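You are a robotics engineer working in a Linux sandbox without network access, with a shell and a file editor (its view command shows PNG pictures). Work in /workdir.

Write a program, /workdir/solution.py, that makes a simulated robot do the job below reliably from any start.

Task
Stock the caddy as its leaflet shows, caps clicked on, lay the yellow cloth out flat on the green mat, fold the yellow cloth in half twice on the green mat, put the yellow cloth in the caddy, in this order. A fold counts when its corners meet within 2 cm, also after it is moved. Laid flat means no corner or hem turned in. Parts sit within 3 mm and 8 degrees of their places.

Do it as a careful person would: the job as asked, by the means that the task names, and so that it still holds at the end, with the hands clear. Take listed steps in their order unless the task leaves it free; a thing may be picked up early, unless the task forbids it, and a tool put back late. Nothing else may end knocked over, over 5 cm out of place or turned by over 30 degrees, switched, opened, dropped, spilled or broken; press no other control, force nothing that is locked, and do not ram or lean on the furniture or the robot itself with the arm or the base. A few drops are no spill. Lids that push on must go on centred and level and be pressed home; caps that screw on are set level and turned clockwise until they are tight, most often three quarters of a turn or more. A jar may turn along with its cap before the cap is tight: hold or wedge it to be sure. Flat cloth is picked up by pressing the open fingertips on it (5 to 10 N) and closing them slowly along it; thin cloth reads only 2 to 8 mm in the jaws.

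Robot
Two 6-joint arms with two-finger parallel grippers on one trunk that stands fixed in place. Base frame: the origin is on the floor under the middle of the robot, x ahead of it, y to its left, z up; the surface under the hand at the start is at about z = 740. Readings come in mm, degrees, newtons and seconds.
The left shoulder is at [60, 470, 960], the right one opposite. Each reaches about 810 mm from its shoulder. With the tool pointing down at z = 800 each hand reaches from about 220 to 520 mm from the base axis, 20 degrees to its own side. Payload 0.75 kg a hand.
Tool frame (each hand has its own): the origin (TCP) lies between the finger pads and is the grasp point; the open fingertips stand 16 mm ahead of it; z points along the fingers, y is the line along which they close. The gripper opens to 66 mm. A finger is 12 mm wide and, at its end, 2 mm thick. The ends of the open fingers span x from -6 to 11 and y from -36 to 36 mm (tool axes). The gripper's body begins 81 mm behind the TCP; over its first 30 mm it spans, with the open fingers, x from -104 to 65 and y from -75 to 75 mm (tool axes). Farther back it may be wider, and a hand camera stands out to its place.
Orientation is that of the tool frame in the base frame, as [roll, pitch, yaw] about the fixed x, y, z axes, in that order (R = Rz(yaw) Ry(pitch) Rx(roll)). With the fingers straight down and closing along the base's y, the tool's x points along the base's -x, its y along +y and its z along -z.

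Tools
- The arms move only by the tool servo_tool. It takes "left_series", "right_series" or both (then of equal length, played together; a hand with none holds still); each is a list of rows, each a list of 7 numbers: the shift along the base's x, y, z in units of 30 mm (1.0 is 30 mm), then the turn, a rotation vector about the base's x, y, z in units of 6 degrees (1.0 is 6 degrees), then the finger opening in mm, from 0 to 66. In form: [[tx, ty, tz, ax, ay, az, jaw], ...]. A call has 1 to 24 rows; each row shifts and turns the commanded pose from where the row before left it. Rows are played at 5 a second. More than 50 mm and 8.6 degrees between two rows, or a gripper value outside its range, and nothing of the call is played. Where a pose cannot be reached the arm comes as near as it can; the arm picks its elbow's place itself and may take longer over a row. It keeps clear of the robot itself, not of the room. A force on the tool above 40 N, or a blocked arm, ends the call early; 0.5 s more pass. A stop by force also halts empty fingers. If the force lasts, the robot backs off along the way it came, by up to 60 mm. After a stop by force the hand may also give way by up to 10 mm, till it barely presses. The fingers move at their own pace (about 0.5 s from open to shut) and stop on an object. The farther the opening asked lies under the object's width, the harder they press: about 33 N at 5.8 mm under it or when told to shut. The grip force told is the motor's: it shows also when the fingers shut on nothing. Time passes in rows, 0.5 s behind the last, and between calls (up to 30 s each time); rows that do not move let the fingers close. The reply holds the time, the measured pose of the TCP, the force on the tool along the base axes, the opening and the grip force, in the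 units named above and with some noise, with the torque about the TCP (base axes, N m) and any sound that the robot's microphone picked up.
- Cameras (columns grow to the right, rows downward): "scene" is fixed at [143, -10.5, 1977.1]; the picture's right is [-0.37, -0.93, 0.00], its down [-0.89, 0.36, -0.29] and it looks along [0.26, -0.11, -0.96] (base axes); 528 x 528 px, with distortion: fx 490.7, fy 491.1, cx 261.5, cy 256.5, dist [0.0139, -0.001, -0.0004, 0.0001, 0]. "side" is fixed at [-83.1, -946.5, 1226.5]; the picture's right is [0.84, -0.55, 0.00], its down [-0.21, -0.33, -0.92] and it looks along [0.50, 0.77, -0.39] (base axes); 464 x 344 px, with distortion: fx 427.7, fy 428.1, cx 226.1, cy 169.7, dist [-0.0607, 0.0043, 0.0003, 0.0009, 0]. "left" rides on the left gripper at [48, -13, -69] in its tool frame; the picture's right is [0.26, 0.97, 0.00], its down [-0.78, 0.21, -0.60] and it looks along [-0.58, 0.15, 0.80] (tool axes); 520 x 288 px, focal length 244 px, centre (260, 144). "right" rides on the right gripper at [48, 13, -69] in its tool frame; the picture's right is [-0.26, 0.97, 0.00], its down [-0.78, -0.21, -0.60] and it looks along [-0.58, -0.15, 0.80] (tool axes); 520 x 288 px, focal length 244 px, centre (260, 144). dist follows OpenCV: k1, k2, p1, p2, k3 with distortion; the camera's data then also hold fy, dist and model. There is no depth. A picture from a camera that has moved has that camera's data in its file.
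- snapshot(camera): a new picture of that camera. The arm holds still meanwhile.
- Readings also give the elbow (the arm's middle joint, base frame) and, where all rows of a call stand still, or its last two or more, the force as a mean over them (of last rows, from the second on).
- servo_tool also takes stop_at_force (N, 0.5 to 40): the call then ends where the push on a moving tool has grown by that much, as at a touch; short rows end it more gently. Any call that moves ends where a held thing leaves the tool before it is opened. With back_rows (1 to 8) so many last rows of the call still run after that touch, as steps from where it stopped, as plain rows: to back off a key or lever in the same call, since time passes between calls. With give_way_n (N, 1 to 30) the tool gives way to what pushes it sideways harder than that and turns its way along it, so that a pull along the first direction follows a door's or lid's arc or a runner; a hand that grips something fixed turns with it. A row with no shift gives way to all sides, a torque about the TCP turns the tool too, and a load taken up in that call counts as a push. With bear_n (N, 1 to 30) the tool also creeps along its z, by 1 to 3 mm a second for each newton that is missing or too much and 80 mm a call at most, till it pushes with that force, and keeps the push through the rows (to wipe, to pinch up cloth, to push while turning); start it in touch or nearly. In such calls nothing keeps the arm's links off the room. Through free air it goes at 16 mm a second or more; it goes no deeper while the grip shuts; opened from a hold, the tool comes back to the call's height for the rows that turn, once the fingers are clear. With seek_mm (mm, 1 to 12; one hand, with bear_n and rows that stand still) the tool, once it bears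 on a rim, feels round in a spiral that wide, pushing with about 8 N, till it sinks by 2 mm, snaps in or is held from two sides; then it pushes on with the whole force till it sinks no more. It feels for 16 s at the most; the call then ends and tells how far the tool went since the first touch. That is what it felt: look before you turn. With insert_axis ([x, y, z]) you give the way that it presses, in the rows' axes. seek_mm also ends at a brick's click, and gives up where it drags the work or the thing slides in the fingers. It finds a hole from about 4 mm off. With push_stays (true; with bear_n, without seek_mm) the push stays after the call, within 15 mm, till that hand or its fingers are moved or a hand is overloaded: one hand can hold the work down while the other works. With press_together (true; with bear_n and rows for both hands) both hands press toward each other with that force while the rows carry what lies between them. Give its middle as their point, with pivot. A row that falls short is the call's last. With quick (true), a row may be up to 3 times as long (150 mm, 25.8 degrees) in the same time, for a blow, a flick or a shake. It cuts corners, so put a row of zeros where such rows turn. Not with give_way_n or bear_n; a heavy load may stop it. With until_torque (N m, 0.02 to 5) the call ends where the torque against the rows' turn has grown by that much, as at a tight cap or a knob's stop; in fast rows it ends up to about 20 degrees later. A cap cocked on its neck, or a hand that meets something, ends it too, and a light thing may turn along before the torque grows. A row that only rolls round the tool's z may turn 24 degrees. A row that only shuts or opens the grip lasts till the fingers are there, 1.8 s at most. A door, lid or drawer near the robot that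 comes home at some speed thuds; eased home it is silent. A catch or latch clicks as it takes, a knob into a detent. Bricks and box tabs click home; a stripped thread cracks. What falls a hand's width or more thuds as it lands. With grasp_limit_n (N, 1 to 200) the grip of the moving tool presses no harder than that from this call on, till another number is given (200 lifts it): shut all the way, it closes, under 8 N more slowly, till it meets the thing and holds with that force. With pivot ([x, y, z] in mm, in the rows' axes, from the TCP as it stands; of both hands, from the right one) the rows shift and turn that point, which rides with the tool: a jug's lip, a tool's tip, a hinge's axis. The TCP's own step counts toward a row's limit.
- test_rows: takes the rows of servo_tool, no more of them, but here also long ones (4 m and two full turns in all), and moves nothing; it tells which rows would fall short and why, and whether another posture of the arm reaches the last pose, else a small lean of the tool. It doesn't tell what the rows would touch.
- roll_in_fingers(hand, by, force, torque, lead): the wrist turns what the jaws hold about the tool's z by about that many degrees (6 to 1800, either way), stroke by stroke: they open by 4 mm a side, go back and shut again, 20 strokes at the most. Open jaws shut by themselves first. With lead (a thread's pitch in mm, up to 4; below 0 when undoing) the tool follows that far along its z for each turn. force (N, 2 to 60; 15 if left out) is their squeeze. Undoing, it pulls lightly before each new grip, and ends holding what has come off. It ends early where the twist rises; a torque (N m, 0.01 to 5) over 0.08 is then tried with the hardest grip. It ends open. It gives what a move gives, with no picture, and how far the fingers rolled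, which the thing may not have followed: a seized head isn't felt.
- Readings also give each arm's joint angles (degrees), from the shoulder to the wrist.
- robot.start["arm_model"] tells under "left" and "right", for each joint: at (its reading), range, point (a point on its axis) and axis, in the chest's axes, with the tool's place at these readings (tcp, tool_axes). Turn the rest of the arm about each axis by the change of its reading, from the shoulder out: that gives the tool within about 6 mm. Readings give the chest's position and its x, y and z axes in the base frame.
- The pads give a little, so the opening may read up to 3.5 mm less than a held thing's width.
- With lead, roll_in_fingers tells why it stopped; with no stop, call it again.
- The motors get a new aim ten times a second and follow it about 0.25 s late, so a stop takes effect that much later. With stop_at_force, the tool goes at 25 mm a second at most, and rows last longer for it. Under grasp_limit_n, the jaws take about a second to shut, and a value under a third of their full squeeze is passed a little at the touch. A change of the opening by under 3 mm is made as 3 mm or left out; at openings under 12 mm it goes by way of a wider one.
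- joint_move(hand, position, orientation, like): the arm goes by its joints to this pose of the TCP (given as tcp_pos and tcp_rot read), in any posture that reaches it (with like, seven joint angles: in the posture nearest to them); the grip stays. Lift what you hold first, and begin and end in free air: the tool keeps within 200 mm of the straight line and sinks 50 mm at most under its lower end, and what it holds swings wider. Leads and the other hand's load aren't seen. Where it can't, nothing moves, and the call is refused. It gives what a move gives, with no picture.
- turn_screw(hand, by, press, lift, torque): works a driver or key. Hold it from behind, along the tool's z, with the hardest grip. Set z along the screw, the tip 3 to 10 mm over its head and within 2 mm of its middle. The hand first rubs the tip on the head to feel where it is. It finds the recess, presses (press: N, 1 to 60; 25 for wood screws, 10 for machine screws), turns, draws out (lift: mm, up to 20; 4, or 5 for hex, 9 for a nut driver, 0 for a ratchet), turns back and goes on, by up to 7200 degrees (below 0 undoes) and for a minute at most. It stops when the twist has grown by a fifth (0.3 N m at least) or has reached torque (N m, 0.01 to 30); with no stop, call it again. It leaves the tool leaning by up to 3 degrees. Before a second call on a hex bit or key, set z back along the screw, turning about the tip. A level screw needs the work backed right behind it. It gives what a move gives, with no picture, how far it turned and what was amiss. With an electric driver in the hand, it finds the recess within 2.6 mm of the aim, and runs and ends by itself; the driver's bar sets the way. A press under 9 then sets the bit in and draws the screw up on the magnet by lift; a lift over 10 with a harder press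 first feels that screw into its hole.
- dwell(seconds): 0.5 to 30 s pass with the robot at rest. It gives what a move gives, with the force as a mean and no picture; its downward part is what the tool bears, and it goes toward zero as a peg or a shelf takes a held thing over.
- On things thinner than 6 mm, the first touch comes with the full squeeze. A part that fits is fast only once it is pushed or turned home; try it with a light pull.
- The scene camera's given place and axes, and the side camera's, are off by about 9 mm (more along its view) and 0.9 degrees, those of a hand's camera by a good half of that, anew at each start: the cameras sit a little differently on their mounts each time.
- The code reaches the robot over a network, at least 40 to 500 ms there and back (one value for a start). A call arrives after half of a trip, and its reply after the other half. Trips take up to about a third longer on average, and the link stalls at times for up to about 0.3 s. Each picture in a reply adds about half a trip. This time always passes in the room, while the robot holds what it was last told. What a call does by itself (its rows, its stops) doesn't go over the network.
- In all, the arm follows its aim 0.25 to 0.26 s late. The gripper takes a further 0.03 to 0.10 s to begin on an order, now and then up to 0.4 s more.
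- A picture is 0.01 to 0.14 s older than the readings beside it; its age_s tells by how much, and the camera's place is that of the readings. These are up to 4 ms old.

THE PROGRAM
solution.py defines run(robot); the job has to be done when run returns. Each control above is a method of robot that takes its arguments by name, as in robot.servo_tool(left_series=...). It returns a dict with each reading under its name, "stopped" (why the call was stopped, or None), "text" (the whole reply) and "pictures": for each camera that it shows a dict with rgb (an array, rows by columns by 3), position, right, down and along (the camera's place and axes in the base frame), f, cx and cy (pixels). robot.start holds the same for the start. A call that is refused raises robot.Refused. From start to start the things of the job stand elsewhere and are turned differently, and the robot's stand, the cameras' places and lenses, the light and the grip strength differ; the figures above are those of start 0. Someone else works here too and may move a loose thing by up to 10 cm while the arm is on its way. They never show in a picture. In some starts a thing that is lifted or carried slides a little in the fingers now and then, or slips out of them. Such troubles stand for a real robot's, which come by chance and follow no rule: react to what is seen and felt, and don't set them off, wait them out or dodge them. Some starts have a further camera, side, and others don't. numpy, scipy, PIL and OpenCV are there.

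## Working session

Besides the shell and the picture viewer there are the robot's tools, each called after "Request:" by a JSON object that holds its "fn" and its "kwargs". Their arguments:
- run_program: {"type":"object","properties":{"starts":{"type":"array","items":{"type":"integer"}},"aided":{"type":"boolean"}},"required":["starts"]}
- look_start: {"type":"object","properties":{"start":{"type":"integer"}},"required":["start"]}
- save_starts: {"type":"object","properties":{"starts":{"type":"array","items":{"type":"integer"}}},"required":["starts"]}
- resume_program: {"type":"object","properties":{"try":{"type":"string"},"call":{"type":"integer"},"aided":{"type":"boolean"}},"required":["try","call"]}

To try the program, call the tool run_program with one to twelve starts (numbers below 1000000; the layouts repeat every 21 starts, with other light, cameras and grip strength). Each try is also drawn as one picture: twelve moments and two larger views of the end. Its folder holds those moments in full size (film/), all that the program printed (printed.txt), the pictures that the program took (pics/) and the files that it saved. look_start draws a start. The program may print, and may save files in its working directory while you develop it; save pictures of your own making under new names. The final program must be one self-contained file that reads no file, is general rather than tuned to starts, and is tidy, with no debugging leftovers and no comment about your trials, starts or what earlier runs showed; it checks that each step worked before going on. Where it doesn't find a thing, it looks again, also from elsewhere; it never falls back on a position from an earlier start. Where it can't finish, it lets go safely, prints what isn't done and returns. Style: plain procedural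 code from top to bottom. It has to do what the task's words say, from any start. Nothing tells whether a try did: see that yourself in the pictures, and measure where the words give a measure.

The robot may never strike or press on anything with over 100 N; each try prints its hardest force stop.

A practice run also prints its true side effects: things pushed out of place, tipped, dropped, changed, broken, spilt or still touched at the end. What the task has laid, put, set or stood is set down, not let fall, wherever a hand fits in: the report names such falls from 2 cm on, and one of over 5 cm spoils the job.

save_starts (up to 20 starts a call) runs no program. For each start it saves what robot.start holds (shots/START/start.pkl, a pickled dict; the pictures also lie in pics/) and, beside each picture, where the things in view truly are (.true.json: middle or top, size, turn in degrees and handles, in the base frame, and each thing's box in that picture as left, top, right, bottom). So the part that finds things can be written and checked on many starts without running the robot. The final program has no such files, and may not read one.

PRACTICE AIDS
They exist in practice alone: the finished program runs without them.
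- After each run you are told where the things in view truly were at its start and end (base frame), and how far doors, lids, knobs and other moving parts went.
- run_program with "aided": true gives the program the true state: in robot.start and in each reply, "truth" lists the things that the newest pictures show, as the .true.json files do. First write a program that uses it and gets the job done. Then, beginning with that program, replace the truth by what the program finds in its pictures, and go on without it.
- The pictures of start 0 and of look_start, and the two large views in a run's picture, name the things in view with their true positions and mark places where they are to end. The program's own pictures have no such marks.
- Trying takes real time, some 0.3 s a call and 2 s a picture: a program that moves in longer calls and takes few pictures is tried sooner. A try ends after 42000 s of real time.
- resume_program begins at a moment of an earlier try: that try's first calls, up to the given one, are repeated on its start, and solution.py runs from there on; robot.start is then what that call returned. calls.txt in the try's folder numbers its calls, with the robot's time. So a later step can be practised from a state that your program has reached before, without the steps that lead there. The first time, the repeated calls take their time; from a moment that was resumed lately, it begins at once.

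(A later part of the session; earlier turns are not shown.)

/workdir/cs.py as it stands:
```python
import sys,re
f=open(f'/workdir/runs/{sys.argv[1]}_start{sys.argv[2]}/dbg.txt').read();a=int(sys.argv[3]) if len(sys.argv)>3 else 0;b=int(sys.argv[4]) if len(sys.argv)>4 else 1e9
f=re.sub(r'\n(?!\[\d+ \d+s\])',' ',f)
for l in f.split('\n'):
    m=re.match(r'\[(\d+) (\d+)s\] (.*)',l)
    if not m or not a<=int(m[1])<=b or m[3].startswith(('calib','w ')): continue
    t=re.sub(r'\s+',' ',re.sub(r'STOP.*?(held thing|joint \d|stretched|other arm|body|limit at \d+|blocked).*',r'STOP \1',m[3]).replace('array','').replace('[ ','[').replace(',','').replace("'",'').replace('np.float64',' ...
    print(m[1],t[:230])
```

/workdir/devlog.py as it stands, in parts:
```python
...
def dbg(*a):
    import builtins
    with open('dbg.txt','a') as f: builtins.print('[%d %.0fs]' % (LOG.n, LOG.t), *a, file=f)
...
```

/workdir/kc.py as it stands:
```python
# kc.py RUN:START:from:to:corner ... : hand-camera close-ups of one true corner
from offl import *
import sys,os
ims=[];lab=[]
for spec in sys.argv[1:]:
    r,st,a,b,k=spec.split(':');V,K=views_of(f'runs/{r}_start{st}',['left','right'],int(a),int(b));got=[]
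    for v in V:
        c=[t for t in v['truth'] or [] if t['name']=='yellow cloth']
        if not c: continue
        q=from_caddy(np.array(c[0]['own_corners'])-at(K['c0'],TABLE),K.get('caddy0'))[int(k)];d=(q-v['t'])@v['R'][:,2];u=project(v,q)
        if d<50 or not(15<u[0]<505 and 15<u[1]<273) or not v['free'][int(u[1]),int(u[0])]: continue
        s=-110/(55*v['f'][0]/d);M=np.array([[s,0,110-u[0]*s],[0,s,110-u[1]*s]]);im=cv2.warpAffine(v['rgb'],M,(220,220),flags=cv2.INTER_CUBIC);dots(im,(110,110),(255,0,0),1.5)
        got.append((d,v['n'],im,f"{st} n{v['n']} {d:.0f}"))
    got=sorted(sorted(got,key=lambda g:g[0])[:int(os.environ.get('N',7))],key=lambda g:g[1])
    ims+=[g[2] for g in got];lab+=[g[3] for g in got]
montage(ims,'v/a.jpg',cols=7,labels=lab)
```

View /workdir/v/a.jpg

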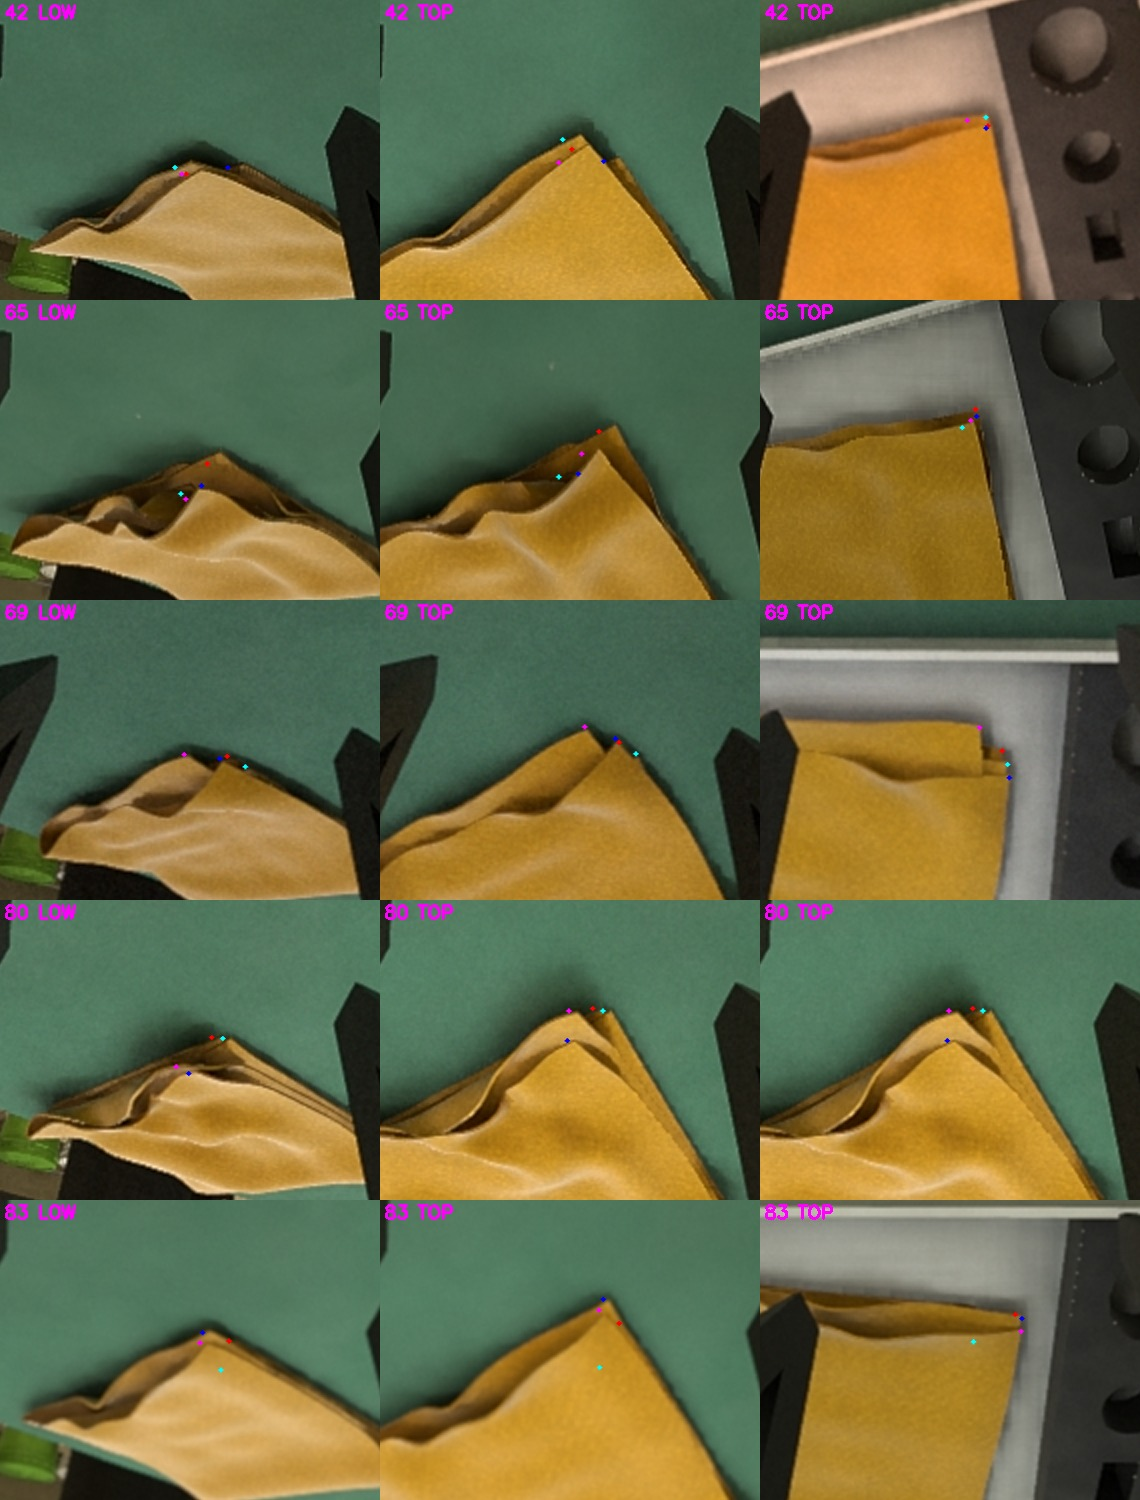

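```bash
cd /workdir && cat t68.py; for r in 050 053 054; do python3 t68.py $r; done; for r in 050 053 054; do for d in runs/${r}_start*; do echo -n "$d "; grep -A1 "scooped" $d/dbg.txt | tr '\n' ' ' | sed -e 's/array//g' -e 's/  */ /g' | cut -c1-150; echo; done; done
```

```text
import sys,re,glob,ast,numpy as np
for r in sys.argv[1:]:
  for d in sorted(glob.glob(f'runs/{r}_start*')):
    L=open(d+'/dbg.txt').read().split('\n');order=None;ev=[];w=[];sc='';f1=None;tipo=''
    for i,l in enumerate(L):
        m=re.match(r'\[(\d+) \d+s\] (see \d+|FOLD\d|END|hang|open|over|pinched) (\[\[.*?\]\]) ([\d.]+) ([\d.]+)',l)
        if ' pinch ' in l and f1 is not None: w.append(re.findall(r'\), ([\d.]+)\)',l)[0])
        if 'scooped' in l: sc=' '.join(l.split('scooped')[1].split())
        if '  lean ' in l: tipo=' '.join(l.split('lean')[1].split('end')[0].split())
        if not m: continue
        c=np.array(ast.literal_eval(m[3]),float)
        if m[2].startswith('see'):
            mid=c.mean(0);order=[int(np.argmax((c-mid)@v)) for v in ([-1,1,0],[1,1,0],[1,-1,0],[-1,-1,0])];ev=[];w=[];f1=None
        elif m[2]=='FOLD1': f1=c[order]
        elif m[2]=='FOLD2':
            c=c[order];ev.append(' '.join('%d,%d'%tuple((c[k]-c[0])[:2]) for k in (1,2,3))+' t%d'%(float(m[5])-740))
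    if f1 is not None: print(f'{d[5:]:12}',order,'F1 L %d,%d R %d,%d'%(*(f1[1]-f1[0])[:2],*(f1[3]-f1[2])[:2]),'|',tipo,w,sc,'|',' -> '.join(ev))
050_start1   [3, 2, 1, 0] F1 L 1,9 R 0,-6 | 0 tip [ 3.5 35.2 0. ] ['5.2', '4.2'] [-1.6 10.9 -0.6] | 2,9 4,24 6,20 t19 -> 2,7 6,8 10,3 t21
050_start10  [3, 0, 1, 2] F1 L -12,-6 R -1,-2 | 5 tip [ 5.2 36.2 0. ] ['4.6', '4.8'] [5. 6.6 1.7] | -3,2 4,11 -1,11 t21 -> -1,2 4,0 4,-6 t22
050_start11  [1, 2, 3, 0] F1 L 2,2 R -2,-2 | 5 tip [ 7.6 32.9 0. ] ['4.3', '4.3'] [4.1 8.1 2.9] | 0,4 4,21 2,16 t20 -> -1,3 4,7 2,1 t27
050_start15  [1, 2, 3, 0] F1 L 3,1 R -3,0 | 0 tip [ 3.4 35.3 0. ] ['3.1', '4.1'] [1.8 9.7 0.4] | 2,1 -1,24 -10,16 t19 -> 2,3 0,11 -4,-2 t26
050_start17  [2, 1, 0, 3] F1 L -4,-2 R -26,23 | 0 tip [ 3. 35.9 0. ] ['6.0', '4.4'] [1.2 9. 0.7] | 2,2 -2,30 -20,-1 t21 -> 1,4 -3,17 -24,-11 t25
050_start19  [1, 0, 3, 2] F1 L -7,-1 R 13,5 | 0 tip [ 3. 36.7 0. ] ['4.6', '4.2'] [4.9 6.6 1.8] | -7,2 -12,21 -3,11 t29 -> -6,3 -6,9 2,-5 t31
050_start2   [2, 3, 0, 1] F1 L 1,-10 R -1,3 | 0 tip [ 3. 35.4 0. ] ['5.0', '4.7'] [0.3 8.6 0.5] | -1,-6 -2,16 1,7 t19 -> -1,-3 -6,8 -4,-4 t28
050_start3   [3, 2, 1, 0] F1 L -4,1 R 13,-8 | 5 tip [ 2.5 33.1 0. ] ['8.3', '3.2'] [-0. 10.2 -1. ] | -5,1 -21,5 -15,5 t28 -> -3,1 -17,5 -9,4 t27
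050_start5   [1, 0, 3, 2] F1 L -1,-32 R -1,0 | 0 tip [ 1.5 35. 0. ] ['4.2', '4.2'] [3.6 6.6 0. ] | -2,-30 -3,12 -2,7 t20 -> -6,-27 0,6 1,2 t25
050_start6   [1, 2, 3, 0] F1 L -2,-2 R -2,-1 | 0 tip [ 2.7 34. 0. ] ['5.0', '4.5'] [-1.8 10.3 -1.1] | -1,-1 1,18 -2,15 t20 -> -2,2 0,7 14,-25 t30
050_start7   [1, 2, 3, 0] F1 L 4,1 R -2,-5 | 0 tip [ 2.7 34.5 0. ] ['4.8', '4.8'] [ 1.1 8.4 -2.9] | 4,0 -2,11 1,10 t20 -> 2,3 -5,1 2,-1 t22
050_start9   [2, 3, 0, 1] F1 L 2,-6 R 2,2 | 0 tip [ 3.6 36. 0. ] ['4.2', '4.9'] [ 1.2 9.1 -1. ] | 2,-4 4,15 3,10 t18 -> 1,-1 -1,7 -2,2 t23
053_start43  [1, 2, 3, 0] F1 L 3,2 R -1,-10 | 0 tip [-4.3 34.9 0. ] ['3.5', '9.4'] [2.7 7. 1. ] | 2,2 -38,-4 -20,8 t24 -> 1,3 -31,-1 -13,7 t25
053_start46  [3, 0, 1, 2] F1 L 3,2 R -6,-3 | 0 tip [ 2.6 32.6 0. ] ['4.8', '4.4'] [3.8 7.6 1.9] | 3,2 2,13 -1,5 t21 -> 2,4 3,5 0,-3 t26
053_start47  [0, 3, 2, 1] F1 L -2,-5 R -1,-1 | 0 tip [ 1.9 33.3 0. ] ['4.5', '10.4'] [-0.3 7.7 -0.7] | 2,1 6,4 7,-4 t18 -> 0,2 2,1 5,-16 t24
053_start48  [3, 0, 1, 2] F1 L -1,0 R 3,-8 | 0 tip [ 5.4 37.1 0. ] ['4.5', '4.8'] [ 1.5 8.5 -2.2] | -2,1 4,6 5,3 t18 -> -1,2 4,2 5,-2 t21
053_start49  [2, 3, 0, 1] F1 L 8,-5 R -1,6 | 0 tip [ 3.5 36.5 0. ] ['4.2', '11.0'] [ 0.5 9. -0.3] | 4,-3 3,8 -10,-1 t22 -> 2,1 -1,7 -7,-12 t28
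053_start50  [1, 2, 3, 0] F1 L 2,-1 R -1,-1 | 0 tip [ 3. 33.8 0. ] ['4.8', '5.1'] [ 0.9 9.6 -0.5] | 2,-2 0,4 -6,3 t20 -> 1,2 1,0 -1,-5 t21
053_start54  [1, 0, 3, 2] F1 L 3,3 R 4,-5 | 0 tip [ 2.5 36. 0. ] ['4.9', '4.1'] [-0.9 9.2 0.3] | 1,4 1,14 2,5 t21 -> 1,5 1,7 3,-3 t20
053_start56  [1, 0, 3, 2] F1 L 7,8 R -2,-3 | 0 tip [ 3.4 36.7 0. ] ['3.6', '4.4'] [ 0.3 9.4 -2.4] | 8,8 16,8 15,2 t17 -> 8,2 16,-3 16,-11 t22
053_start57  [3, 0, 1, 2] F1 L 18,14 R -3,-4 | 0 tip [ 2.8 34.8 0. ] ['7.2', '4.6'] [5.1 6.5 0.5] | 16,16 11,25 9,19 t22 -> 18,16 15,15 14,9 t26
053_start58  [2, 1, 0, 3] F1 L 2,1 R 2,-1 | 0 tip [ 0.8 34.2 0. ] ['7.1', '9.2'] [3.8 7.9 0.8] | 2,0 -7,16 -13,4 t21 -> 1,3 -9,12 -11,-3 t29
053_start61  [3, 0, 1, 2] F1 L 8,9 R -4,-1 | 0 tip [ 3.6 35. 0. ] ['4.4', '4.4'] [8.9 4.4 2.6] | 11,13 15,23 3,15 t24 -> 14,14 15,21 8,16 t26
054_start42  [1, 2, 3, 0] F1 L -16,11 R -1,-6 | 0 tip [ 1.6 35.4 0. ] ['6.1', '4.2'] [5.6 7.3 2.8] | -15,11 -7,21 -6,16 t20 -> -7,8 2,8 2,4 t28
054_start65  [1, 0, 3, 2] F1 L 15,11 R -3,-7 | 0 tip [ 1.2 35.2 0. ] ['8.6', '4.7'] [1.5 8.7 1. ] | 16,12 -6,5 9,15 t28 -> 1,4 -7,-3 -1,1 t25
054_start69  [0, 3, 2, 1] F1 L 3,-10 R 13,5 | 0 tip [-0.9 34.6 0. ] ['3.2', '10.8'] [ 0.3 8.8 -0. ] | 4,-7 -8,16 0,4 t26 -> 2,-4 -9,11 3,-10 t30
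054_start75  [0, 1, 2, 3] F1 L -10,3 R -1,-7 | 0 tip [ 0.5 35.5 0. ] ['8.5', '2.6'] [1.1 8.4 0.2] | -11,8 -13,10 11,-163 t32 -> -11,11 -15,14 19,-138 t51
054_start78  [0, 3, 2, 1] F1 L -29,15 R -8,-10 | 0 tip [ 0.8 35.9 0. ] ['8.7', '2.3'] [2.1 7.1 1.2] | -28,15 -9,13 7,-110 t44 -> -29,20 -12,15 4,-103 t39
054_start79  [2, 1, 0, 3] F1 L 4,-10 R 11,12 | 0 tip [ 1.9 31.9 0. ] ['5.1', '3.5'] [4.7 7.1 1.5] | 4,-12 -20,17 -11,-7 t27 -> 5,-15 -21,15 -6,-13 t31
054_start80  [0, 3, 2, 1] F1 L 3,-2 R -3,3 | 0 tip [ 0.7 35.3 0. ] ['3.0', '10.3'] [ 1.8 9.6 -1.1] | 3,-3 -5,11 -13,-2 t22 -> 1,1 -6,9 -4,-11 t31
054_start83  [3, 0, 1, 2] F1 L 15,12 R -5,-7 | 0 tip [ 1.1 35.9 0. ] ['4.5', '4.8'] [-0.4 8.7 0.3] | 15,12 15,25 12,23 t21 -> 16,12 18,13 18,8 t23
runs/050_start1 [188 351s] scooped [-1.6 10.9 -0.6] [191 356s] pinch [('right', ([339.4, 141.3, 750.2]), 4.2)] 

runs/050_start10 [208 364s] scooped [5. 6.6 1.7] [211 369s] pinch [('right', ([340. , 145.8, 752.5]), 4.8)] 

runs/050_start11 [192 316s] scooped [4.1 8.1 2.9] [195 321s] pinch [('right', ([349.5, 159.4, 754.5]), 4.3)] 

runs/050_start15 [178 327s] scooped [1.8 9.7 0.4] [181 333s] pinch [('right', ([350. , 148.4, 753.5]), 4.1)] 

runs/050_start17 [332 638s] scooped [1.2 9. 0.7] [335 644s] pinch [('right', ([359.2, 150.8, 755.3]), 4.4)] 

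runs/050_start19 [262 467s] scooped [4.9 6.6 1.8] [265 477s] pinch [('right', ([350. , 152.9, 753.6]), 4.2)] 

runs/050_start2 [231 394s] scooped [0.3 8.6 0.5] [234 399s] pinch [('right', ([350.6, 144.3, 751.5]), 4.7)] 

runs/050_start3 [270 478s] scooped [-0. 10.2 -1. ] [272 482s] STOP stopped in row 7 (right hand): the held thing left the tool; the commanded pose is now the measured

runs/050_start5 [190 332s] scooped [3.6 6.6 0. ] [193 337s] pinch [('right', ([360.7, 155.3, 751.9]), 4.2)] 

runs/050_start6 [169 271s] scooped [-1.8 10.3 -1.1] [172 276s] pinch [('right', ([347.9, 149.7, 753.4]), 4.5)] 

runs/050_start7 [199 308s] scooped [ 1.1 8.4 -2.9] [202 312s] pinch [('right', ([358.3, 149.5, 750.2]), 4.8)] 

runs/050_start9 [311 436s] scooped [ 1.2 9.1 -1. ] [314 440s] pinch [('right', ([354.2, 152.3, 752. ]), 4.9)] 

runs/053_start42 
runs/053_start43 [827 1316s] scooped [2.7 7. 1. ] [829 1320s] pinch [('right', ([341.6, 143.1, 751.7]), 9.4)] 

runs/053_start46 [489 813s] scooped [3.8 7.6 1.9] [491 828s] pinch [('right', ([348.8, 147. , 751. ]), 4.4)] 

runs/053_start47 [508 791s] scooped [-0.3 7.7 -0.7] [510 796s] pinch [('right', ([372.5, 149.1, 753.2]), 10.4)] 

runs/053_start48 [459 781s] scooped [ 1.5 8.5 -2.2] [461 786s] pinch [('right', ([354.5, 142.7, 749.5]), 4.8)] 

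runs/053_start49 [502 725s] scooped [ 0.5 9. -0.3] [504 729s] pinch [('right', ([359.1, 146.2, 753.5]), 11.0)] 

runs/053_start50 [616 781s] scooped [ 0.9 9.6 -0.5] [618 785s] pinch [('right', ([352.2, 139.8, 752. ]), 5.1)] 

runs/053_start54 [400 555s] scooped [-0.9 9.2 0.3] [402 560s] pinch [('right', ([347.2, 148.5, 754.3]), 4.1)] 

runs/053_start56 [508 670s] scooped [ 0.3 9.4 -2.4] [510 674s] pinch [('right', ([353.9, 142.3, 749.8]), 4.4)] 

runs/053_start57 [625 1032s] scooped [5.1 6.5 0.5] [627 1041s] pinch [('right', ([345.4, 146.6, 752.9]), 4.6)] 

runs/053_start58 [480 700s] scooped [3.8 7.9 0.8] [482 705s] pinch [('right', ([350.2, 151.4, 752.7]), 9.2)] 

runs/053_start61 [940 1546s] scooped [8.9 4.4 2.6] [942 1551s] pinch [('right', ([344. , 146. , 750.3]), 4.4)] 

runs/054_start42 [193 332s] scooped [5.6 7.3 2.8] [195 337s] pinch [('right', ([338.6, 151.5, 753.1]), 4.2)] 

runs/054_start64 
runs/054_start65 [320 528s] scooped [1.5 8.7 1. ] [322 532s] pinch [('right', ([351.9, 144.7, 752.6]), 4.7)] 

runs/054_start66 
runs/054_start68 
runs/054_start69 [353 661s] scooped [ 0.3 8.8 -0. ] [355 665s] pinch [('right', ([356.1, 144.1, 752.7]), 10.8)] 

runs/054_start75 [228 417s] scooped [1.1 8.4 0.2] [230 423s] pinch [('right', ([341.9, 116. , 750. ]), 2.6)] 

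runs/054_start78 [369 649s] scooped [2.1 7.1 1.2] [371 654s] pinch [('right', ([362.9, 113.1, 753.9]), 2.3)] 

runs/054_start79 [282 454s] scooped [4.7 7.1 1.5] [284 459s] pinch [('right', ([350.8, 146.5, 753.4]), 3.5)] 

runs/054_start80 [290 489s] scooped [ 1.8 9.6 -1.1] [292 494s] pinch [('right', ([351.1, 146.9, 752.2]), 10.3)] 

runs/054_start81 
runs/054_start83 [382 670s] scooped [-0.4 8.7 0.3] [384 676s] pinch [('right', ([361.4, 149. , 753.7]), 4.8)] 
```

```bash
cd /workdir && cat > t73.py <<'E'
# true corner insets in the accepted flat state vs fold-1 errors
import sys,re,glob,ast,numpy as np,pickle
from dev import load
for r in sys.argv[1:]:
  for d in sorted(glob.glob(f'runs/{r}_start*')):
    L=open(d+'/dbg.txt').read().split('\n');last=None;hist=[]
    for i,l in enumerate(L):
        m=re.match(r'\[(\d+) \d+s\] (see \d+|FOLD1) (\[\[.*?\]\]) ([\d.]+) ([\d.]+)',l)
        if not m: continue
        c=np.array(ast.literal_eval(m[3]),float)
        if m[2].startswith('see'):
            last=(c,m[4],m[5],L[i+1]);
            if float(m[4])>0.9: hist.append(int(np.linalg.norm((c[1]-c[3])[:2])-np.linalg.norm((c[0]-c[2])[:2])))
        elif last:
            f,op,top,nxt=last;mid=f.mean(0);order=[int(np.argmax((f-mid)@v)) for v in ([-1,1,0],[1,1,0],[1,-1,0],[-1,-1,0])]
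            f=f[order];c=c[order];s=[int(np.linalg.norm((f[k]-f[(k+1)%4])[:2])) for k in range(4)]
            print(f'{d[5:]:12}','ear NL' if order[0]%2 else 'ear FL','z',(f[:,2]-740).astype(int),'sides',s,'diag NL-FR %d FL-NR %d'%(np.linalg.norm((f[0]-f[2])[:2]),np.linalg.norm((f[1]-f[3])[:2])),'top',int(float(top)-740),'| F1 L %d,%d R %d,%d'%(*(c[1]-c[0])[:2],*(c[3]-c[2])[:2]),(c[:,2]-740).astype(int),' '.join(nxt.split()[5:]),hist[-6:]);last=None;hist=[]
E
python3 t73.py 050 053 054
```

```text
050_start1   ear NL z [2 3 1 1] sides [291, 293, 292, 283] diag NL-FR 401 FL-NR 418 top 8 | F1 L 1,9 R 0,-6 [1 4 5 1] 5.7 [292. 300. 292. 289.] [-17]
050_start10  ear NL z [12 22  4  1] sides [283, 286, 290, 292] diag NL-FR 413 FL-NR 401 top 22 | F1 L -12,-6 R -1,-2 [ 1 27  6  1] 7.2 [296. 291. 298. 302.] [0, 11]
050_start11  ear NL z [1 1 1 5] sides [293, 294, 293, 294] diag NL-FR 412 FL-NR 419 top 6 | F1 L 2,2 R -2,-2 [1 2 2 1] 5.1 [297. 297. 296. 299.] [-13, -6]
050_start15  ear NL z [1 1 1 1] sides [294, 291, 297, 294] diag NL-FR 415 FL-NR 416 top 8 | F1 L 3,1 R -3,0 [1 3 4 1] 5.0 [299. 291. 296. 300.] [-1]
050_start17  ear FL z [ 1 11  1  1] sides [288, 288, 285, 280] diag NL-FR 412 FL-NR 395 top 16 | F1 L -4,-2 R -26,23 [ 2 12  4  8] 14.7 [288. 295. 302. 297.] [-47, -40, -47, -39, -28, -17]
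050_start19  ear NL z [13  1 19  1] sides [291, 290, 282, 285] diag NL-FR 405 FL-NR 406 top 19 | F1 L -7,-1 R 13,5 [ 1  3 18  7] 8.7 [286. 293. 290. 297.] [24, -8, -4, -1]
050_start2   ear FL z [1 1 1 1] sides [290, 288, 292, 293] diag NL-FR 416 FL-NR 407 top 10 | F1 L 1,-10 R -1,3 [1 2 9 8] 6.5 [295. 295. 292. 300.] [-8]
050_start3   ear NL z [13  1  9  1] sides [285, 286, 280, 291] diag NL-FR 392 FL-NR 415 top 13 | F1 L -4,1 R 13,-8 [ 1  9 14 11] 9.6 [288. 297. 294. 294.] [-21, -23, -23, -23]
050_start5   ear NL z [9 1 1 5] sides [292, 266, 295, 295] diag NL-FR 417 FL-NR 393 top 15 | F1 L -1,-32 R -1,0 [1 4 2 1] 8.8 [297. 287. 298. 306.] [18, 24, 24]
050_start6   ear NL z [1 9 2 1] sides [294, 290, 296, 297] diag NL-FR 417 FL-NR 415 top 13 | F1 L -2,-2 R -2,-1 [ 2 11  4  1] 5.2 [297. 295. 296. 298.] [2]
050_start7   ear NL z [1 1 1 1] sides [296, 292, 294, 296] diag NL-FR 412 FL-NR 420 top 11 | F1 L 4,1 R -2,-5 [2 3 2 1] 6.3 [299. 296. 292. 299.] [-9, -7]
050_start9   ear FL z [2 1 1 1] sides [292, 286, 290, 293] diag NL-FR 412 FL-NR 408 top 9 | F1 L 2,-6 R 2,2 [1 2 2 1] 7.0 [294. 293. 297. 300.] [17, 9, -9, 7, 6, -4]
053_start43  ear NL z [ 1  7 11  5] sides [287, 286, 292, 291] diag NL-FR 404 FL-NR 413 top 12 | F1 L 3,2 R -1,-10 [ 7  8 18  4] 7.4 [300. 295. 287. 295.] 284.0 [2. 8. 5. 7.] [-43, -31, -28, -33, -16, -8]
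053_start46  ear NL z [1 5 4 6] sides [297, 297, 290, 292] diag NL-FR 414 FL-NR 417 top 8 | F1 L 3,2 R -6,-3 [2 4 6 3] 3.0 [294. 298. 298. 295.] 292.0 [2. 2. 0. 3.] [18, 0, -2]
053_start47  ear FL z [ 1 11  7  1] sides [290, 286, 293, 291] diag NL-FR 408 FL-NR 412 top 11 | F1 L -2,-5 R -1,-1 [ 5 16  9  8] 5.4 [299. 294. 295. 297.] 286.0 [6. 2. 6. 4.] [21, -4, 4]
053_start48  ear NL z [ 1  1 10  1] sides [293, 289, 291, 296] diag NL-FR 409 FL-NR 417 top 10 | F1 L -1,0 R 3,-8 [ 4  6 15  5] 4.9 [297. 296. 296. 299.] 289.0 [3. 4. 5. 4.] [31, 36, 21, -7]
053_start49  ear FL z [9 1 1 1] sides [293, 291, 293, 288] diag NL-FR 415 FL-NR 408 top 13 | F1 L 8,-5 R -1,6 [1 1 2 1] 5.6 [292. 295. 293. 297.] 288.0 [5. 6. 3. 4.] [-7]
053_start50  ear NL z [1 1 1 1] sides [295, 287, 292, 297] diag NL-FR 412 FL-NR 415 top 9 | F1 L 2,-1 R -1,-1 [1 2 2 1] 6.0 [297. 291. 293. 296.] 285.0 [5. 5. 4. 5.] [-8, -2]
053_start54  ear NL z [ 1  1 13  1] sides [293, 294, 289, 293] diag NL-FR 407 FL-NR 419 top 13 | F1 L 3,3 R 4,-5 [ 1  2 14  5] 4.0 [294. 298. 297. 297.] 290.0 [4. 6. 4. 2.] [4, -12]
053_start56  ear NL z [3 2 3 1] sides [295, 292, 294, 286] diag NL-FR 405 FL-NR 420 top 10 | F1 L 7,8 R -2,-3 [5 6 6 3] 4.7 [295. 294. 295. 294.] 284.0 [5. 3. 2. 7.] [-11, -15]
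053_start57  ear NL z [1 1 1 2] sides [282, 296, 287, 282] diag NL-FR 394 FL-NR 417 top 9 | F1 L 18,14 R -3,-4 [8 5 2 1] 13.0 [293. 299. 296. 300.] 281.0 [ 5. 6. 3. 13.] [-58, -66, -57, -52, -35, -23]
053_start58  ear FL z [4 8 1 2] sides [293, 291, 282, 290] diag NL-FR 406 FL-NR 413 top 15 | F1 L 2,1 R 2,-1 [ 1 12  3  1] 7.6 [287. 289. 298. 298.] 281.0 [4. 8. 4. 4.] [10, -1, 7, 7]
053_start61  ear FL z [ 1 18  1  2] sides [287, 288, 294, 295] diag NL-FR 417 FL-NR 406 top 18 | F1 L -6,-12 R 0,3 [ 1 24  3  1] 7.2 [299. 298. 293. 301.] 287.0 [5. 5. 8. 4.] [-17, -11]
053_start61  ear NL z [1 1 1 1] sides [289, 287, 294, 294] diag NL-FR 411 FL-NR 411 top 8 | F1 L 8,9 R -4,-1 [11  8  2  1] 6.0 [295. 295. 292. 298.] 288.0 [6. 5. 4. 1.] [20, 0, 0]
054_start42  ear NL z [ 5 10  1  1] sides [295, 293, 297, 291] diag NL-FR 413 FL-NR 418 top 10 | F1 L -16,11 R -1,-6 [1 9 3 1] 4.5 [297. 298. 296. 290.] 289.0 [4. 3. 5. 4.] [-1, -4]
054_start65  ear NL z [ 7 10  1  9] sides [291, 283, 292, 291] diag NL-FR 403 FL-NR 416 top 13 | F1 L 15,11 R -3,-7 [ 1 13  8  4] 8.3 [294. 291. 286. 299.] 286.0 [4. 7. 6. 3.] [-14, -22, -13]
054_start69  ear FL z [1 9 1 1] sides [293, 289, 295, 297] diag NL-FR 413 FL-NR 416 top 9 | F1 L 3,-10 R 13,5 [ 6 16  2  6] 8.0 [296. 296. 296. 300.] 286.0 [4. 9. 2. 4.] [-51, -35, -7, 2]
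054_start75  ear FL z [ 1 11  1  1] sides [287, 283, 295, 292] diag NL-FR 406 FL-NR 412 top 11 | F1 L -10,3 R -1,-7 [ 1 11  3  3] 5.6 [295. 289. 289. 299.] 287.0 [2. 6. 2. 6.] [6]
054_start78  ear FL z [5 4 1 1] sides [294, 294, 292, 293] diag NL-FR 418 FL-NR 411 top 9 | F1 L -29,15 R -8,-10 [1 5 3 9] 6.6 [299. 296. 295. 297.] 290.0 [7. 3. 3. 3.] [-62, -44, -31, -18, -6]
054_start79  ear FL z [ 2 10  2 12] sides [287, 293, 291, 281] diag NL-FR 409 FL-NR 405 top 14 | F1 L 4,-10 R 11,12 [ 1 13  3  1] 6.3 [285. 299. 287. 295.] 283.0 [9. 4. 2. 4.] [-8, -8, -4]
054_start80  ear FL z [1 1 1 1] sides [293, 294, 294, 285] diag NL-FR 416 FL-NR 408 top 7 | F1 L 3,-2 R -3,3 [2 2 2 1] 6.5 [294. 300. 295. 294.] 285.0 [8. 7. 5. 2.] [29, 58, 58, 47, 32, -8]
054_start83  ear NL z [1 1 1 1] sides [291, 287, 293, 290] diag NL-FR 405 FL-NR 416 top 10 | F1 L 15,12 R -5,-7 [4 2 1 1] 6.9 [296. 292. 295. 299.] 285.0 [7. 4. 4. 8.] [-23, -19, -18, -2, -3, -10]
```

```bash
cd /workdir && python3 cs.py 054 64 175 370 | grep -v "^[0-9]* *lost" | cut -c1-200 | head -70
```

```text
175 slid [(left ([3.2 -1.3 1. ])) (right ([3.4 -2.4 -1.3]))]
181 see 7 [[592 152 741|536 -116 741|260 -95 741|305 197 741]] 0.99 750.0 [66.0 65.6]
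181 area 1.02 flaw 16.1 [299. 294. 292. 301.] 275.0 [4. 20. 6. 4.]
181 rub [554. -137. 740.] 16.0 [543. -125. 740.]
187 slid [(right ([-9.2 13.1 -1.2]))]
193 see 8 [[592 152 741|539 -121 741|260 -95 741|305 197 741]] 1.0 749.0 [66.0 65.6]
193 area 1.03 flaw 15.3 [299. 299. 291. 299.] 277.0 [3. 18. 5. 4.]
193 rub [554. -141. 740.] 15.0 [543. -130. 740.]
199 slid [(right ([4.8 -2.2 0.9]))]
205 see 9 [[592 152 741|537 -123 741|260 -95 741|305 197 741]] 1.0 749.0 [66.0 65.6]
205 area 1.03 flaw 15.6 [298. 301. 291. 298.] 276.0 [4. 18. 5. 4.]
205 rub [553. -143. 740.] 16.0 [541. -133. 740.]
211 slid [(right ([-3.3 6.8 -0.8]))]
217 see 10 [[596 148 741|539 -127 741|260 -94 741|307 195 741]] 1.0 747.0 [66.0 65.8]
217 area 1.03 flaw 15.2 [300. 301. 293. 296.] 277.0 [4. 19. 5. 4.]
217 rub [554. -147. 740.] 15.0 [545. -134. 740.]
223 slid [(right ([-3.7 11.1 -0.6]))]
229 see 11 [[600 141 741|539 -137 741|260 -94 741|311 192 741]] 1.0 747.0 [66.0 65.6]
229 area 1.03 flaw 11.2 [300. 304. 293. 293.] 284.0 [6. 12. 5. 4.]
229 hem 19 True
229 grips [(left ([341. 174.]) -93) (right ([297. -84.]) 76)]
238 pinch [(left ([340.8 173.5 740.6]) 2.6) (right ([292.5 -84.3 738.9]) 3.8)]
241 stretched 1 271
250 see 12 [[537 171 741|522 -108 741|274 -126 743|280 159 741]] 0.88 769.0 [65.6 65.6]
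250 area 0.9 flaw 16.0 [264. 298. 258. 296.] 246.0 [3. 21. 7. 9.]
256 slid [(left ([-10.9 -21. 1.1])) (right ([-7.1 8.3 -0.3]))]
262 see 13 [[578 167 741|565 -113 741|284 -129 741|283 161 741]] 1.0 746.0 [65.6 66.0]
262 area 1.03 flaw 15.3 [300. 300. 293. 298.] 280.0 [4. 17. 3. 7.]
262 rub [582. -130. 740.] 15.0 [573. -117. 740.]
267 see 14 [[578 167 741|565 -113 741|284 -129 741|283 161 741]] 1.0 746.0 [65.6 66.0]
267 area 1.03 flaw 15.0 [300. 300. 292. 298.] 283.0 [4. 16. 2. 6.]
267 rub [583. -130. 740.] 15.0 [574. -118. 740.]
272 see 15 [[578 167 741|565 -113 741|284 -129 741|283 161 741]] 1.0 746.0 [65.6 66.0]
272 area 1.03 flaw 15.5 [300. 299. 292. 298.] 282.0 [4. 16. 2. 6.]
272 rub [582. -129. 740.] 15.0 [573. -116. 740.]
277 see 16 [[578 167 741|565 -113 741|284 -129 741|283 161 741]] 1.0 746.0 [65.6 66.0]
277 area 1.03 flaw 15.1 [300. 300. 292. 298.] 278.0 [5. 17. 5. 6.]
277 rub [582. -129. 740.] 15.0 [573. -118. 740.]
282 see 17 [[578 167 741|565 -113 741|284 -129 741|283 161 741]] 1.0 746.0 [65.6 66.0]
282 area 1.03 flaw 15.0 [300. 300. 293. 298.] 283.0 [5. 15. 3. 7.]
288 slid [(left ([4.5 3.2 0.9])) (right ([0.2 -1.7 -1.2]))]
294 see 18 [[553 171 741|538 -110 741|258 -128 741|254 168 741]] 1.0 746.0 [66.0 66.0]
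294 area 1.04 flaw 15.2 [299. 300. 295. 301.] 280.0 [3. 17. 4. 5.]
300 slid [(left ([-6.5 -13.8 1.7])) (right ([-3.8 11.6 0.3]))]
306 see 19 [[597 173 741|585 -110 741|305 -130 741|299 166 741]] 0.99 746.0 [66.0 66.0]
306 area 1.04 flaw 15.0 [299. 301. 295. 299.] 277.0 [5. 18. 2. 5.]
306 hem 38 True
306 grips [(left ([563. 157.]) -89) (right ([328. 140.]) 39)]
314 STOP held thing
315 pinch [(left ([558.6 154.4 742.5]) 2.4) (right ([332.5 139.1 741.6]) 2.0)]
318 stretched 1 223
327 see 20 [[299 173 741|543 133 741|509 -147 741|256 -38 741]] 0.87 768.0 [66.0 66.0]
327 area 0.9 flaw 27.5 [293. 305. 278. 247.] 211.0 [28. 11. 20. 12.]
333 slid [(left ([-7.6 -19.3 2. ])) (right ([-6.3 9.1 -1.6]))]
339 see 21 [[316 197 746|587 132 741|552 -148 741|267 -79 750]] 0.98 750.0 [66.0 65.8]
339 area 1.02 flaw 14.0 [295. 304. 296. 288.] 279.0 [7. 7. 15. 3.]
339 rub [605. 145. 740.] 14.0 [592. 140. 740.]
345 slid [(left ([-4.3 -10.7 2.4]))]
351 see 22 [[317 197 745|592 131 741|552 -148 741|268 -79 750]] 0.99 750.0 [65.8 65.8]
351 area 1.02 flaw 13.2 [294. 305. 296. 289.] 279.0 [6. 7. 15. 3.]
351 rub [608. 145. 740.] 13.0 [596. 140. 740.]
357 slid [(left ([-3.8 -14.6 2.1]))]
363 see 23 [[323 199 746|596 127 741|552 -148 741|268 -78 751]] 0.99 751.0 [65.8 65.8]
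363 area 1.02 flaw 13.9 [293. 303. 297. 292.] 281.0 [7. 8. 14. 5.]
366 END [[323 199 746|596 127 741|552 -148 741|268 -78 751]] 0.99 751.0 [65.8 65.8]
```

```bash
cd /workdir && N=7 python3 kc.py 054:64:160:370:1 054:66:130:335:3 054:68:160:300:1 054:81:180:375:3 054:83:230:310:3 2>&1 | tail -3; for s in 66 81; do python3 cs.py 054 $s 130 375 | grep "see\|rub" | cut -c1-120 | head -24; done
```

```text
131 see 4 [[629 154 741|339 180 741|339 -115 742|634 -105 742]] 0.97 755.0 [65.9 65.9]
131 rub [633. 176. 740.] 10.0 [628. 168. 740.]
143 see 5 [[628 155 741|343 180 741|340 -114 741|634 -105 742]] 0.98 754.0 [65.9 65.9]
143 rub [637. 174. 740.] 8.0 [633. 167. 740.]
155 see 6 [[627 156 741|344 181 742|340 -113 741|634 -105 742]] 0.98 753.0 [65.5 65.9]
155 rub [637. 175. 740.] 11.0 [632. 166. 740.]
167 see 7 [[626 156 741|344 181 742|340 -113 741|634 -105 742]] 0.98 754.0 [65.9 65.9]
167 rub [637. 175. 740.] 10.0 [630. 167. 740.]
179 see 8 [[624 152 741|344 181 742|340 -113 741|634 -105 742]] 0.97 754.0 [65.9 65.9]
191 see 9 [[666 145 741|393 203 742|347 -85 741|632 -113 742]] 0.95 754.0 [65.9 65.9]
203 see 10 [[640 155 741|357 210 741|319 -82 741|612 -109 743]] 0.99 754.0 [65.9 65.9]
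224 see 11 [[582 156 741|326 173 741|332 -116 741|587 -114 743]] 0.87 769.0 [65.5 65.5]
236 see 12 [[617 157 741|338 175 743|338 -117 741|629 -112 742]] 0.99 753.0 [65.9 65.7]
236 rub [628. 174. 740.] 8.0 [624. 166. 740.]
248 see 13 [[620 154 741|338 175 743|338 -116 741|629 -112 742]] 1.0 753.0 [65.9 65.7]
248 rub [629. 172. 740.] 8.0 [624. 165. 740.]
260 see 14 [[620 154 741|338 175 743|338 -116 741|629 -112 742]] 1.0 753.0 [65.9 65.7]
260 rub [630. 172. 740.] 9.0 [626. 164. 740.]
272 see 15 [[618 156 741|341 176 743|338 -114 741|630 -111 741]] 0.99 753.0 [65.9 65.7]
272 rub [631. 175. 740.] 11.0 [625. 166. 740.]
284 see 16 [[624 158 741|341 176 742|340 -113 741|632 -108 741]] 0.97 754.0 [65.9 65.7]
296 see 17 [[606 156 741|318 181 743|313 -113 742|610 -111 742]] 0.99 754.0 [65.9 65.9]
308 see 18 [[643 154 741|365 203 742|329 -86 741|616 -112 741]] 0.97 754.0 [65.9 65.9]
329 see 19 [[642 159 741|388 174 741|384 -120 741|667 -107 741]] 0.93 771.0 [65.9 65.9]
131 see 3 [[418 29 741|636 121 741|509 -121 748|543 -176 741]] 0.52 774.0 [66.1 65.7]
161 see 4 [[290 103 741|542 107 741|544 -188 741|266 -143 741]] 0.85 771.0 [66.1 66.1]
173 see 5 [[289 98 741|582 102 741|589 -190 741|296 -163 741]] 0.94 761.0 [66.1 66.1]
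185 see 6 [[278 105 741|568 94 741|561 -203 741|297 -154 742]] 0.98 750.0 [66.1 66.1]
185 rub [273. -193. 740.] 24.0 [291. -176. 740.]
197 see 7 [[263 89 741|555 86 741|553 -203 741|275 -176 741]] 0.97 752.0 [66.1 65.9]
197 rub [267. -207. 740.] 16.0 [273. -192. 740.]
209 see 8 [[263 89 741|554 86 741|552 -203 741|277 -169 741]] 0.96 754.0 [66.1 65.9]
209 rub [266. -199. 740.] 13.0 [268. -187. 740.]
221 see 9 [[262 89 741|554 86 741|552 -203 741|277 -167 741]] 0.96 753.0 [66.1 66.1]
221 rub [266. -201. 740.] 15.0 [272. -187. 740.]
233 see 10 [[262 89 741|554 86 741|552 -203 741|274 -167 741]] 0.96 754.0 [66.1 65.5]
245 see 11 [[303 116 741|594 81 741|554 -203 741|281 -150 741]] 0.97 754.0 [65.9 65.5]
266 see 12 [[288 -156 741|354 93 741|573 124 741|545 -151 741]] 0.91 763.0 [66.1 66.1]
278 see 13 [[311 -164 741|357 90 741|615 120 741|590 -157 741]] 0.98 759.0 [66.1 66.1]
278 rub [318. 119. 740.] 30.0 [347. 111. 740.]
290 see 14 [[312 -163 741|338 98 741|608 125 741|589 -156 741]] 0.98 749.0 [66.1 66.1]
290 rub [311. 122. 740.] 21.0 [325. 107. 740.]
302 see 15 [[312 -162 741|333 104 741|600 131 741|585 -149 741]] 1.0 750.0 [65.7 66.1]
302 rub [301. 130. 740.] 23.0 [319. 116. 740.]
314 see 16 [[305 -153 741|325 112 741|593 139 741|577 -141 741]] 1.0 750.0 [66.1 66.1]
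314 rub [294. 139. 740.] 23.0 [312. 125. 740.]
326 see 17 [[292 -140 741|304 135 741|580 152 741|564 -127 741]] 0.99 750.0 [65.9 66.1]
338 see 18 [[275 -136 741|300 136 741|567 156 741|554 -122 741]] 0.97 751.0 [66.1 66.1]
```

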